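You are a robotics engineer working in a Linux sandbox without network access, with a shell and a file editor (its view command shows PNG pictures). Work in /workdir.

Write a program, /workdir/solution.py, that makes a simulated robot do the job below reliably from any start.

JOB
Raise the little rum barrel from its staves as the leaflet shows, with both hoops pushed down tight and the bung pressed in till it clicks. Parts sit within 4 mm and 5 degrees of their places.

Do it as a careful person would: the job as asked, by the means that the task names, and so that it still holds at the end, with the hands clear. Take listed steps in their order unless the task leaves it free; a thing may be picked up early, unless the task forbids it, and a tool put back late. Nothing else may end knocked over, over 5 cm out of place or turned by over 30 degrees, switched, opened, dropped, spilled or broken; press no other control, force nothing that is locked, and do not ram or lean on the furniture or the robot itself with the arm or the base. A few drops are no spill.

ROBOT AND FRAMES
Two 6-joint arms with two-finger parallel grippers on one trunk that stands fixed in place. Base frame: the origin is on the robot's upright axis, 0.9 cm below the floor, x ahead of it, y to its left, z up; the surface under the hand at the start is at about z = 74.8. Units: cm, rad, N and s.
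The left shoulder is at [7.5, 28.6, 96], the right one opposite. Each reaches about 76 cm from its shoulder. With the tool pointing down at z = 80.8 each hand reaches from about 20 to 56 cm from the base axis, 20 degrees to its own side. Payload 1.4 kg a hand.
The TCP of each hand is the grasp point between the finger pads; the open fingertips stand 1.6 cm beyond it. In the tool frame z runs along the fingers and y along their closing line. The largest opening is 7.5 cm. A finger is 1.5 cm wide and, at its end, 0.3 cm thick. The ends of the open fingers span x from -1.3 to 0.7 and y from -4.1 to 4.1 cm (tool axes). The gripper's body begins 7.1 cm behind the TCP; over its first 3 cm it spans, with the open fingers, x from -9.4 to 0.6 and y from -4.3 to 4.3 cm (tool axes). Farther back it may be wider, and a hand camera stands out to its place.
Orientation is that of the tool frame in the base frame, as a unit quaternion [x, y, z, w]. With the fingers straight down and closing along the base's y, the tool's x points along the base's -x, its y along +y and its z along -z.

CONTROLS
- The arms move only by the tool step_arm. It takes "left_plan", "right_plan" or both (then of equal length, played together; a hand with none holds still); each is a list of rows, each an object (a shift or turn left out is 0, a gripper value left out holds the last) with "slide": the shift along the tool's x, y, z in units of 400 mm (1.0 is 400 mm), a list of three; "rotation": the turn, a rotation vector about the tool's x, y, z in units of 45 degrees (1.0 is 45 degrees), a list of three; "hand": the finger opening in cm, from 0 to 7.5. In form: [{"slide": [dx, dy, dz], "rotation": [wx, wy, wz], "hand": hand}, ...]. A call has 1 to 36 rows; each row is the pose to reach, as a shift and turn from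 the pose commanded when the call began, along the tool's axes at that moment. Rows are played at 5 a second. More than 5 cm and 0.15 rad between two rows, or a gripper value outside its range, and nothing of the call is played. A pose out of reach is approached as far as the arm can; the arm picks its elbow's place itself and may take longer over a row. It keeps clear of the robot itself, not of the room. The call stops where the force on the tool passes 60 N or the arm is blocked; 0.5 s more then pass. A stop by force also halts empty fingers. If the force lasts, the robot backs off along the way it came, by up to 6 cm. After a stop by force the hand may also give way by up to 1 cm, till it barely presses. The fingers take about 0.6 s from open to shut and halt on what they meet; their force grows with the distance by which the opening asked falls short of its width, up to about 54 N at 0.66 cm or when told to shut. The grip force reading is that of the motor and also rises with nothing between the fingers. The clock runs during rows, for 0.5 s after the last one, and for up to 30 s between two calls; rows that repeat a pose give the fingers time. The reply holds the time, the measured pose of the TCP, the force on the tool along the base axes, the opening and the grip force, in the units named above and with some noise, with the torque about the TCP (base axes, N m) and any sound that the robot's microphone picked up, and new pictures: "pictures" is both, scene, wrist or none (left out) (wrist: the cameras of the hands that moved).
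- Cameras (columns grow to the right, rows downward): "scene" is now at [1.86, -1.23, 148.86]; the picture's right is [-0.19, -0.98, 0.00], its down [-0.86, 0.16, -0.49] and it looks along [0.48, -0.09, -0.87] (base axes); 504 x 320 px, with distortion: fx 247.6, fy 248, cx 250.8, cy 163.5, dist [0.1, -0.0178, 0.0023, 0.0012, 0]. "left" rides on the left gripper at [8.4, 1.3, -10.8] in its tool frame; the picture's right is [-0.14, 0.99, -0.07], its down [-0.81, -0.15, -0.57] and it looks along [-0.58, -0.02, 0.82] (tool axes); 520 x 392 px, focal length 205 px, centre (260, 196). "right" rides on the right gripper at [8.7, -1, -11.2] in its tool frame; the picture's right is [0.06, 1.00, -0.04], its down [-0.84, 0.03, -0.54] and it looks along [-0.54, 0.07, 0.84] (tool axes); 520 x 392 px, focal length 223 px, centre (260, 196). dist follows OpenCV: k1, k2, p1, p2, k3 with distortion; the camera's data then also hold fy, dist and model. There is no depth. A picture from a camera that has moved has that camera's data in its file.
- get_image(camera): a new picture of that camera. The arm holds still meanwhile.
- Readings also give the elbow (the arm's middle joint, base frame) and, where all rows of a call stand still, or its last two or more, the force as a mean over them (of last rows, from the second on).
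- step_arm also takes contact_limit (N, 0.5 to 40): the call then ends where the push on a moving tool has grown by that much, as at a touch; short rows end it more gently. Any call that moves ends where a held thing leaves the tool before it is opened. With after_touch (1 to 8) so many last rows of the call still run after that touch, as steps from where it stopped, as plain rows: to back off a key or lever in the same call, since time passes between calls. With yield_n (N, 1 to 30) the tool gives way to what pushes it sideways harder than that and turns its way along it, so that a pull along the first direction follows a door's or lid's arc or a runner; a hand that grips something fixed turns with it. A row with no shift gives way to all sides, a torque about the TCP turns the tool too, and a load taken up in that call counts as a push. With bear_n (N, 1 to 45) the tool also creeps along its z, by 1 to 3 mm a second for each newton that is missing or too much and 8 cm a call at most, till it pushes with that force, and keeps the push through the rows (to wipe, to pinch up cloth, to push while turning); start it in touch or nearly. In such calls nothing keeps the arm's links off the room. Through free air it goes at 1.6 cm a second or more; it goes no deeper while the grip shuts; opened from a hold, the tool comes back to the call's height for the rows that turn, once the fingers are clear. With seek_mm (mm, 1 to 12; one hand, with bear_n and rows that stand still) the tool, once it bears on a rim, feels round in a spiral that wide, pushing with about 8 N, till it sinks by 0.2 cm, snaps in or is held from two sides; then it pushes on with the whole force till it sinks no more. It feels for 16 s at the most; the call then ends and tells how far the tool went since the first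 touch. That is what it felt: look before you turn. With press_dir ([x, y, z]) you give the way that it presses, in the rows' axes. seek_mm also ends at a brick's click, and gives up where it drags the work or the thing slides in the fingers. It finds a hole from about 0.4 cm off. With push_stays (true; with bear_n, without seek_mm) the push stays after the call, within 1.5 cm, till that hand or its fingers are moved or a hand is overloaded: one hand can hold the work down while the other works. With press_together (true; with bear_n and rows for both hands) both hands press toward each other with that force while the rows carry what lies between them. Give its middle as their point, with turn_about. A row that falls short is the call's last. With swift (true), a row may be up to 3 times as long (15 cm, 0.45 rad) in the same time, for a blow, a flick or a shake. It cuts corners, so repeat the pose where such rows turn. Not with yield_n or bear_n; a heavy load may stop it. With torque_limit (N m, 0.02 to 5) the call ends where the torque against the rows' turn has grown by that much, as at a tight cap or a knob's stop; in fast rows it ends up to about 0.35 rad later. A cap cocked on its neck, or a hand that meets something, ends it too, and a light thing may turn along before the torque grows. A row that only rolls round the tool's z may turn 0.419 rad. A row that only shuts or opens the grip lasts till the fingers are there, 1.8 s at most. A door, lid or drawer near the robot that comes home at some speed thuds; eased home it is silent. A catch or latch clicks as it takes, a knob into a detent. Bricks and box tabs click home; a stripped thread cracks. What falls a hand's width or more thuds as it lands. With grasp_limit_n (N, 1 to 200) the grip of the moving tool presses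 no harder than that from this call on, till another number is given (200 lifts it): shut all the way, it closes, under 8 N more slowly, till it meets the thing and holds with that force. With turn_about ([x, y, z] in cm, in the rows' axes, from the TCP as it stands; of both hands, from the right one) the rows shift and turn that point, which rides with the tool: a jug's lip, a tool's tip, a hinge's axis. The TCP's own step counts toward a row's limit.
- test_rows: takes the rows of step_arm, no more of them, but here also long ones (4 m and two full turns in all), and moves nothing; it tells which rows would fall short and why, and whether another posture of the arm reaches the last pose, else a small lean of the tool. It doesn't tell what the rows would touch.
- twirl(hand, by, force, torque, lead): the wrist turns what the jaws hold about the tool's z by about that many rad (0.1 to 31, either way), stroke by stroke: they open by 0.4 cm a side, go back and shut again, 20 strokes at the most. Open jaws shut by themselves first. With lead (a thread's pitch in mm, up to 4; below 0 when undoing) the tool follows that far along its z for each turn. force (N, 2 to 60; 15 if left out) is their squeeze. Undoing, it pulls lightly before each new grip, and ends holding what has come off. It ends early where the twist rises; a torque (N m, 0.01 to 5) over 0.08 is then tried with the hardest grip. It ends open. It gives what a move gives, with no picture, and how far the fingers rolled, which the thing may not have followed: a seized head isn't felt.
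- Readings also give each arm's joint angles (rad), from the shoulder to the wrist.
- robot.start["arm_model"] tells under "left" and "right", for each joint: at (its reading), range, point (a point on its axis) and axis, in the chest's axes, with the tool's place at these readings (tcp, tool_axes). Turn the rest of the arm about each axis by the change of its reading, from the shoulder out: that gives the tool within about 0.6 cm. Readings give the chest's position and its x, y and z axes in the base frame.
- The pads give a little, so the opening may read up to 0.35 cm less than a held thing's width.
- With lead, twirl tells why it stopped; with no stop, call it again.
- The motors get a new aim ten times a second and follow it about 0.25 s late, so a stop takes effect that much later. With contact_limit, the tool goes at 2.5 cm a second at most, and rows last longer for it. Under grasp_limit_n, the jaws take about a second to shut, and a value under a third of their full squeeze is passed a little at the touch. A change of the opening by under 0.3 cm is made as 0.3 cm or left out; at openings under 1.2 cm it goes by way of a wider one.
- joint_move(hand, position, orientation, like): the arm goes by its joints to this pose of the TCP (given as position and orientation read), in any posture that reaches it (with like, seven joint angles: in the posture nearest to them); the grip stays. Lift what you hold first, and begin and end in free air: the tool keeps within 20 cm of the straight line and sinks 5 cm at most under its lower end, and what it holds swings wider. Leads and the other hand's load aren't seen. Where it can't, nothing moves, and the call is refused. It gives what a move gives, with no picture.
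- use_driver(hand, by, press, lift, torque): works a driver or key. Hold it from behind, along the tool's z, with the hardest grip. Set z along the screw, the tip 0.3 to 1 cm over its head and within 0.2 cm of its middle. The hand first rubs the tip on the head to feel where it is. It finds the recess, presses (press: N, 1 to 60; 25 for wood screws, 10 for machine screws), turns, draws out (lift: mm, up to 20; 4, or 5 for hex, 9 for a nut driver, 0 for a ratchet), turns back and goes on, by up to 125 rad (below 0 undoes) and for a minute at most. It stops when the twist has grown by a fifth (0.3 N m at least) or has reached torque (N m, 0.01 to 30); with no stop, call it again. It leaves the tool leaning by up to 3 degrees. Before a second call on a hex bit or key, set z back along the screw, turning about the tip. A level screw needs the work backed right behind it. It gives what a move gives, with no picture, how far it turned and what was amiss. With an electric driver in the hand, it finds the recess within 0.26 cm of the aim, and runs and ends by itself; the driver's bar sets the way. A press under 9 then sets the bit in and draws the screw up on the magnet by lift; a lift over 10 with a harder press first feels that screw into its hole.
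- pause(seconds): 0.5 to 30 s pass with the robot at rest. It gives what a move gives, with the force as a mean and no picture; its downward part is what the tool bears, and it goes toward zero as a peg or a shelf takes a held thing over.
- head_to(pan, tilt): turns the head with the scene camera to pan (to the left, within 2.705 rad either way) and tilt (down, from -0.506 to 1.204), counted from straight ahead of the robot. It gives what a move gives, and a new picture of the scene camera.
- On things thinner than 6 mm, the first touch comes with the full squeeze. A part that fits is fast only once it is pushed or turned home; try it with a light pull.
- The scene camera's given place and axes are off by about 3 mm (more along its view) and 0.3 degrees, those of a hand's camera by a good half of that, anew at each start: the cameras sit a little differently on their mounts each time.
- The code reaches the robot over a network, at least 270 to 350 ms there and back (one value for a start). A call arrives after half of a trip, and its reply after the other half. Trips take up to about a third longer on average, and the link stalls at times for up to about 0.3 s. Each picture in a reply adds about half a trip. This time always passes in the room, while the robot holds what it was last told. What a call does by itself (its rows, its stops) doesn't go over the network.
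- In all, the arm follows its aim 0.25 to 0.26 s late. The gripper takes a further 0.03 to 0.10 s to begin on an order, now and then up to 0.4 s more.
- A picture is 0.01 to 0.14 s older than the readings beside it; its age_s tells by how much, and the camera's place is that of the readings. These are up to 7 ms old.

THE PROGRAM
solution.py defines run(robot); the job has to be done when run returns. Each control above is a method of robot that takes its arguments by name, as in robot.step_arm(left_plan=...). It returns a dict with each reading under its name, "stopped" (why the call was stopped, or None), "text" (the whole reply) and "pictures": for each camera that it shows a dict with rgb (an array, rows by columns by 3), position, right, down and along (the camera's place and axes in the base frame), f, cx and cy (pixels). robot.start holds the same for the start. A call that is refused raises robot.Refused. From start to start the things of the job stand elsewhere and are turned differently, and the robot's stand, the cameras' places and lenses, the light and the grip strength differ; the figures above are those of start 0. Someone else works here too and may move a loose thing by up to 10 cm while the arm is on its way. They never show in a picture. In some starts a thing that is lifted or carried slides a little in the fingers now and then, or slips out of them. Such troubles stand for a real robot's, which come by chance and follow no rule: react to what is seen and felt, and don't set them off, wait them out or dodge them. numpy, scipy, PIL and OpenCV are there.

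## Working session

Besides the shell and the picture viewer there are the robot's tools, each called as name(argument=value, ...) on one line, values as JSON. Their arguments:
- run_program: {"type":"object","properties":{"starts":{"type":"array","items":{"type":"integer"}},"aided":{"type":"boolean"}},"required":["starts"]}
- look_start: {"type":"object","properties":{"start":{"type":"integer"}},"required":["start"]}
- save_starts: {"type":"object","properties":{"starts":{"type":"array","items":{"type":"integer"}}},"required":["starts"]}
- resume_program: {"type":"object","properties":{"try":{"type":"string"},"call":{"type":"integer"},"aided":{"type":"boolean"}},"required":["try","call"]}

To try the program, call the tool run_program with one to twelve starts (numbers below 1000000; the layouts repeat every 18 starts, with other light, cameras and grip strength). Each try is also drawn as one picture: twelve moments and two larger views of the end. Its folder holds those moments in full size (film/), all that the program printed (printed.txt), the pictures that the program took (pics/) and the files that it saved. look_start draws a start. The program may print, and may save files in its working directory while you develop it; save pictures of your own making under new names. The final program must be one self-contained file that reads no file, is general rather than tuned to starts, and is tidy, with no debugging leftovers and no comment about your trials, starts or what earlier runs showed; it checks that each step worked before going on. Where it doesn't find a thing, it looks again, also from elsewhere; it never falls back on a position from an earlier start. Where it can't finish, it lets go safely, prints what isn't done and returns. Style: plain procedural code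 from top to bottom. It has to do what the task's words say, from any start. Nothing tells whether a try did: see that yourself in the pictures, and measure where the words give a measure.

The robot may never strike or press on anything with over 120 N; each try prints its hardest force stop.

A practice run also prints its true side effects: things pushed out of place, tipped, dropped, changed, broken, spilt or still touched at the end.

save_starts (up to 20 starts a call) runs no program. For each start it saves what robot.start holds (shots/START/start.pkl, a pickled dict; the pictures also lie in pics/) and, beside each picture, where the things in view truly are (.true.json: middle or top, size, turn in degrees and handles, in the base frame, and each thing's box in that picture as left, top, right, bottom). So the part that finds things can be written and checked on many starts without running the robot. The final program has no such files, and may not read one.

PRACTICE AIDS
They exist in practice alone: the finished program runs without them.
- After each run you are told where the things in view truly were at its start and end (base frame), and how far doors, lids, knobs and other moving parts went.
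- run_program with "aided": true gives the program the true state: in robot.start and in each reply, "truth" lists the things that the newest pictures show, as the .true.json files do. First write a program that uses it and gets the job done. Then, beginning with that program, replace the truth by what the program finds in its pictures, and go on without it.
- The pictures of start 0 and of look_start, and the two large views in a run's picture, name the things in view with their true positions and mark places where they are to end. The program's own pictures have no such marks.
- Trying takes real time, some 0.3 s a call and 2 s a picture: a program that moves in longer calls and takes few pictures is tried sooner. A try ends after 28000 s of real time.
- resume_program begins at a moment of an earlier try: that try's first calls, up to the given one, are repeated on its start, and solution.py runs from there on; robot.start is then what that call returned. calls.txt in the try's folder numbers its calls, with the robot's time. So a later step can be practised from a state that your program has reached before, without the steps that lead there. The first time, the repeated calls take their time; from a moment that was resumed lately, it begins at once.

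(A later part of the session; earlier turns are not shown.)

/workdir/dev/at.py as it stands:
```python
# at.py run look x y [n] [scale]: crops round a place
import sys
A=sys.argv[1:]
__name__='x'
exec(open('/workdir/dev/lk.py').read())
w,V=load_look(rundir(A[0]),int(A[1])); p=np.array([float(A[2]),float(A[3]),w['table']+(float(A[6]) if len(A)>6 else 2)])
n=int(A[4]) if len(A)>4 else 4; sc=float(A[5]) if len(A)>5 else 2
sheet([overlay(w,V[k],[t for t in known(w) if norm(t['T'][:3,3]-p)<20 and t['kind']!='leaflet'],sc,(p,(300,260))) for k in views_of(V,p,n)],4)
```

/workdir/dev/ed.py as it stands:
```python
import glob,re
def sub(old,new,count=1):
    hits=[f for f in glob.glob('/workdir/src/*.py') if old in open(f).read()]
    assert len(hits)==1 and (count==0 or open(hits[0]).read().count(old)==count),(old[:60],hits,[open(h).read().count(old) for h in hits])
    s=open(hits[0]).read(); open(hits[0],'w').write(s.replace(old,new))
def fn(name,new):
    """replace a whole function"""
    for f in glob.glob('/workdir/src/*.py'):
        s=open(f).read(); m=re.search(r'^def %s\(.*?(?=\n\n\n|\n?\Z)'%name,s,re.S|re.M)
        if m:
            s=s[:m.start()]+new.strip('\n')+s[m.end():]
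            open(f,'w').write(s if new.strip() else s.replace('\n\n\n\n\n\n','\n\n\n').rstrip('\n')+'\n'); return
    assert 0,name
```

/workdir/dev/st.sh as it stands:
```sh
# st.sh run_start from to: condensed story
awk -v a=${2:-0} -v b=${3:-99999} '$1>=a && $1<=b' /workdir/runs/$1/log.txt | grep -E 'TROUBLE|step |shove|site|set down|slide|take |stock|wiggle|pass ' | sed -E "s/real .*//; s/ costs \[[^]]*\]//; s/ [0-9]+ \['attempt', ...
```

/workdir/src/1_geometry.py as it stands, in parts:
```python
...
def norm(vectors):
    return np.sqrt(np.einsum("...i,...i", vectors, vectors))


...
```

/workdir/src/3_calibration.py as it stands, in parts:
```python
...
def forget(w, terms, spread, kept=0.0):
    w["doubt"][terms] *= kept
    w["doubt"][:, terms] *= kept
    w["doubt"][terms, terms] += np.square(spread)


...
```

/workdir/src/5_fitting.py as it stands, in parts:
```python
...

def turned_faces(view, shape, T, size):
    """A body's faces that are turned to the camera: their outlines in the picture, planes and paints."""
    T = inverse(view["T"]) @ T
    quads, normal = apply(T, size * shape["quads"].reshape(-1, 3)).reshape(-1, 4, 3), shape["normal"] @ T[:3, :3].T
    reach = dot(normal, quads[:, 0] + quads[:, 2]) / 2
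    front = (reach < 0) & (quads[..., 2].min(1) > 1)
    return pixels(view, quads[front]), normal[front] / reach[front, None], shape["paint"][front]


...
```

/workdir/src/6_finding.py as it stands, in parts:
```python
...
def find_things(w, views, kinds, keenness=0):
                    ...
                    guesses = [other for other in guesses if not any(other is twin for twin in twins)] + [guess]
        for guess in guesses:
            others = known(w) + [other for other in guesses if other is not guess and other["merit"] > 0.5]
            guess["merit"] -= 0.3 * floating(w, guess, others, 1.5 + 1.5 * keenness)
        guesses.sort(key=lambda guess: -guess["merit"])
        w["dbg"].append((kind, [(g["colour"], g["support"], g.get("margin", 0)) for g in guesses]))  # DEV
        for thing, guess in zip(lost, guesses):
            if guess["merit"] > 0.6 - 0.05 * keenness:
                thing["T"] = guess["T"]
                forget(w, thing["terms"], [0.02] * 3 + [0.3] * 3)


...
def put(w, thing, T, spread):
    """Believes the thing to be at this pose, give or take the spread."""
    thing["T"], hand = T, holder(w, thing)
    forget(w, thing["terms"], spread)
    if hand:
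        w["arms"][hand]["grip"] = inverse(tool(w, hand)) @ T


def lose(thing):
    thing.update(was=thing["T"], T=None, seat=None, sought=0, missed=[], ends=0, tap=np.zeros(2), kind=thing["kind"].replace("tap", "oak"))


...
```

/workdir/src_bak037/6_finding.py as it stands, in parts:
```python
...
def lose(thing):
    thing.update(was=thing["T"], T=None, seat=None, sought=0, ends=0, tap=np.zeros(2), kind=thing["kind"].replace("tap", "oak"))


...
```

```bash
cd /workdir && cat > /tmp/e2.py <<'EOF'
exec(open('/workdir/dev/ed.py').read())
sub('''    front = (reach < 0) & (quads[..., 2].min(1) > 1)
''','''    quads = cut_at_lens(quads) if quads[..., 2].min() < 1 else quads
    front = (reach < 0) & (quads[..., 2].min(1) > 1)
''')
sub('''def turned_faces(view, shape, T, size):''','''def cut_at_lens(quads):
    """Draws the corners that lie behind the camera along their edges to just before it."""
    before, after = np.roll(quads, 1, 1), np.roll(quads, -1, 1)
    run = np.where(before[..., 2:] > after[..., 2:], before, after) - quads
    return quads + run * np.clip((1.1 - quads[..., 2:]) / np.maximum(run[..., 2:], 1e-6), 0, 1)


def turned_faces(view, shape, T, size):''')
sub('''sought=0, missed=[], ends=0,''','''sought=0, ends=0,''')
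sub('''                thing["T"] = guess["T"]
                forget(w, thing["terms"], [0.02] * 3 + [0.3] * 3)
''','''                put(w, thing, guess["T"], [0.02] * 3 + [0.3] * 3)
                if "was" in thing and norm(thing["was"][:3, 3] - thing["T"][:3, 3]) > 2.5:
                    thing["missed"].clear()
''')
EOF
python3 /tmp/e2.py; python3 dev/lk.py 41_66 2 0.7 152; sh dev/st.sh 041_start62 1000 | head -24; awk '/step bung/{f=1} f' runs/041_start62/log.txt | grep -v "^[0-9]*      \. . .* op 0.00" | cut -c1-190 | head -60
```

```text
1080 TROUBLE the left hand stayed 1.5 cm off its aim ['fit_hoop press steer']
1080 SNAP step wide hoop 
1178 SNAP step head 
1182 take head [30.24 46.36 74.84] left grip [0.45 0. 2.5 ] [-0.28 -0. -0.96] 5.01
1230 SNAP step small hoop 
1234 take small hoop [ 71.79 -25.5 74.6 ] right grip [-2.08 4.95 1.85] [ 0.61 0.35 -0.71] 2.10
1356 SNAP step bung 
1360 take bung [70.35 -5.91 74.67] right grip [-0.69 -0.17 2.79] [ 0.62 0.36 -0.7 ] 3.54
1363 TROUBLE the bung is not where it was thought to be ['fit_bung insert_bung bring fetch pick_up take approach confirm']
1363 SNAP step bung 
1425 stock foot:85 stav:91 stav:96 head:74 o61 o56 o66 o71 o51 o52 tap :59 o78 bung:95 wide:90 smal:90 bung:94
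1425 take bung [70.29 -5.86 74.72] right grip [-0.65 -0.33 2.76] [ 0.61 0.52 -0.59] 3.54
1437 TROUBLE the right hand missed its grip on the bung ['fit_bung insert_bung bring fetch pick_up take close_on']
1437 SNAP step bung 
1479 stock foot:87 stav:88 stav:97 head:80 o70 o64 o60 o71 o59 o61 tap :70 o77 bung:95 wide:91 smal:93 bung:90
1479 TROUBLE no hand could take the bung as it lay ['fit_bung insert_bung bring fetch']
1479 SNAP step bung 
1479 TROUBLE no hand could take the bung as it lay ['fit_bung insert_bung bring fetch']
1479 SNAP step bung 
1519 stock foot:88 stav:85 stav:95 head:80 o69 o59 o65 o69 o57 o43 tap :60 o75 bung:95 wide:91 smal:91 bung:90
1519 TROUBLE no hand could take the bung as it lay ['fit_bung insert_bung bring fetch']
1519 SNAP step bung 
1519 TROUBLE no hand could take the bung as it lay ['fit_bung insert_bung bring fetch']
1519 SNAP step bung 
1356 SNAP step bung real 3217 s, clock 2355, cpu 134, size 0.967
1360   off seat bung -16.88 [-29.14 -14.5 ] [ 0.55 -0.22] 0.89
1360 placing [1.24 1.25]
1360 take bung [70.35 -5.91 74.67] right costs [ inf 19.5] grip [-0.69 -0.17  2.79] [ 0.62  0.36 -0.7 ] 3.54
1361      . r [66.2  -7.5  80.99] op 3.50 F [-7 -3  1] e [-5 -4  1 12 -4 -6]
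1363     look r stav 63/86 bung 9/40
1363 TROUBLE the bung is not where it was thought to be 9 ['attempt', 'fit_bung', 'insert_bung', 'bring', 'fetch', 'pick_up', 'take', 'approach', 'confirm']
1363 SNAP step bung real 3237 s, clock 2382, cpu 136, size 0.967
1364      . r [63.1  -8.49 84.24] op 3.50 F [ 7  2 -1] e [  2  12 -15  10   2   1]
1365      . r [ 32.68 -42.78 106.35] op 3.50 F [ 0  0 -1] e [ 3 -1  2  2  5  6]
1425   study
1425     look lllllllllrrrrrrrrr head 74/52 smal 90/254 oak  52/180 foot 85/1214 tap  59/119
1425 stock foot:85 leaf:0 stav:91 stav:96 head:74 oak :61 oak :56 oak :66 oak :71 oak :51 oak :52 tap :59 oak :78 bung:95 wide:90 smal:90 bung:94
1425   off seat bung -16.84 [-29.08 -14.52] [0.16 0.32] 0.94
1425 placing [1.24 1.25]
1425 take bung [70.29 -5.86 74.72] right costs [ inf 20.5] grip [-0.65 -0.33  2.76] [ 0.61  0.52 -0.59] 3.54
1426      . r [66.57 -9.18 80.28] op 3.50 F [-7 -1  2] e [-2 -2  3  9  3 -9]
1428     look r stav 79/31 bung 62/50
1429      . r [68.36 -7.43 78.75] op 3.50 F [ 1 -2  0] e [-1 -9  9  7  3  0]
1430     look r stav 75/24 bung 50/39
1430   steer right miss 0.16 [-0.01  0.04 -0.15] [ 0.6  -0.52  0.04] [ 0.01  0.01 -0.01]
1431      . r [70.   -6.37 78.03] op 3.50 F [-8 -2  4] e [ -2   0 -23  18   4  -3]
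1432     look r bung 44/35
1432   steer right miss 0.42 [-0.14  0.39 -0.08] [-0.22 -0.23  0.07] [-0.17  0.07 -0.26]
1433      . r [69.86 -6.28 77.84] op 3.49 F [ 8  2 -1] e [ -3   0 -17   5   1  -2]
1434     look r bung 33/35
1434   steer right miss 0.43 [-0.09  0.42 -0.05] [-0.88 -0.21 -0.25] [-0.25  0.09 -0.3 ]
1435      . r [69.97 -6.26 77.95] op 1.31 F [4 0 0] e [ -2   2 -21  -1  -1  -1]
1436      . r [69.93 -6.26 77.9 ] op 3.51 F [4 0 0] e [ -2   0 -16  -2   1   0]
1437      . r [66.81 -8.86 80.57] op 3.51 F [ 6  1 -2] e [ 2  6 -7  9  0 -1]
1437 TROUBLE the right hand missed its grip on the bung 8 ['attempt', 'fit_bung', 'insert_bung', 'bring', 'fetch', 'pick_up', 'take', 'close_on']
1437 SNAP step bung real 3372 s, clock 2567, cpu 143, size 0.967
1438      . r [ 32.7  -42.85 106.41] op 3.51 F [3 0 3] e [ 0 -4  3 -2  0  3]
1479   study
1479     look llllllrrrrrr head 80/67 smal 93/388 oak  61/167 foot 87/1037 oak  59/106
1479 stock foot:87 leaf:0 stav:88 stav:97 head:80 oak :70 oak :64 oak :60 oak :71 oak :59 oak :61 tap :70 oak :77 bung:95 wide:91 smal:93 bung:90
1479   off seat bung -16.32 [-29.05 -14.94] [-38.3  -33.94] 0.90
1479 placing [1.24 1.25]
1479 TROUBLE no hand could take the bung as it lay 5 ['attempt', 'fit_bung', 'insert_bung', 'bring', 'fetch']
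1479 SNAP step bung real 3448 s, clock 2665, cpu 149, size 0.967
1479   off seat bung -16.32 [-29.05 -14.94] [-38.3  -33.94] 0.90
1479 placing [1.24 1.25]
1479 TROUBLE no hand could take the bung as it lay 5 ['attempt', 'fit_bung', 'insert_bung', 'bring', 'fetch']
1479 SNAP step bung real 3451 s, clock 2665, cpu 152, size 0.967
1519   study
1519     look llllllrrrrrr head 80/47 smal 91/210 oak  43/108 oak  57/89 foot 88/988
1519 stock foot:88 leaf:0 stav:85 stav:95 head:80 oak :69 oak :59 oak :65 oak :69 oak :57 oak :43 tap :60 oak :75 bung:95 wide:91 smal:91 bung:90
1519   off seat bung -16.36 [-29.06 -14.94] [-38.6  -34.02] 0.90
1519 placing [1.24 1.25]
1519 TROUBLE no hand could take the bung as it lay 5 ['attempt', 'fit_bung', 'insert_bung', 'bring', 'fetch']
1519 SNAP step bung real 3522 s, clock 2760, cpu 156, size 0.967
1519   off seat bung -16.36 [-29.06 -14.94] [-38.6  -34.02] 0.90
1519 placing [1.24 1.25]
1519 TROUBLE no hand could take the bung as it lay 5 ['attempt', 'fit_bung', 'insert_bung', 'bring', 'fetch']
1519 SNAP step bung real 3525 s, clock 2760, cpu 159, size 0.967
1562   study
1562     look llllllrrrrrrr head 79/56 smal 89/353 oak  54/190 tap  64/132 oak  54/147
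1562 stock foot:87 leaf:0 stav:88 stav:93 head:79 oak :69 oak :61 oak :63 oak :72 oak :54 oak :54 tap :64 oak :76 bung:95 wide:85 smal:89 bung:91
1562   off seat bung -16.37 [-29.04 -14.96] [-38.48 -34.15] 0.91
1562 placing [1.24 1.25]
```

```bash
cd /workdir; grep -c cut_at_lens src/5_fitting.py; python3 dev/lk.py 41_62 3 0.85 1363 1428 1430 1432 1434; cp pics/m.png /tmp/1.png; python3 dev/at.py 41_62 1479 72 -5 4 4 1; python3 -c "
import cv2,numpy as np
a=cv2.imread('/tmp/1.png');b=cv2.imread('/workdir/pics/m.png');b=cv2.resize(b,(a.shape[1],b.shape[0]*a.shape[1]//b.shape[1]))
cv2.imwrite('/workdir/pics/m.png',np.vstack([a,b]))"; sh dev/st.sh 041_start62 0 300
```

```text
2
38 stock foot:89 stav:88 stav:85 head:94 o92 o85 o86 o90 o88 o89 tap :74 o75 bung:96 wide:70 smal:82 bung:92
38 SNAP step foot 
38 site [38. 0.] ['head oak stave']
38 take oak stave [35.59 -8.68 75.29] right grip [-1.07 0. -5.11] [1. 0. 0.] 6.67
52 set down oak stave [ 50.97 -41.49 75.35]
66 site [39. 0.] ['head']
66 take head [33.74 3.21 74.79] left grip [-0.14 -0.14 2.6 ] [ 0. -0. -1.] 5.01
80 set down head [30.28 46.32 74.79]
95 site [39. 0.] []
95 slide foot [48.31 11.61] [39. 0.] -0.90 left 0.90
98 TROUBLE the foot is not where it was thought to be ['ready_foot place_foot slide_foot approach confirm']
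98 SNAP step foot 
160 stock foot:89 stav:79 stav:89 head:89 o92 o95 o86 o90 o92 o90 tap :83 o88 bung:94 wide:75 smal:83 bung:93
160 site [38. 0.] []
160 slide foot [47.42 6.54] [38. 0.] -0.90 left 0.89
177 site [38.21 -0.37] []
197 SNAP step stave 1 
199 take tap stave [59.94 29.44 77.04] left grip [ 1.6 -3.04 -1.78] [-0.34 0.93 -0.1 ] 6.00
212 pass left [-1.03 0.45 6.55] [ 0.2 -0.28 -0.94]
277 SNAP step stave 2 
282 take oak stave [ 55.67 -15.82 75.25] right grip [-1.19 0. -5.27] [0.97 0. 0.25] 6.67
294 pass right [-0.08 0.11 0.9 ] [-0.01 -0.98 0.2 ]
```

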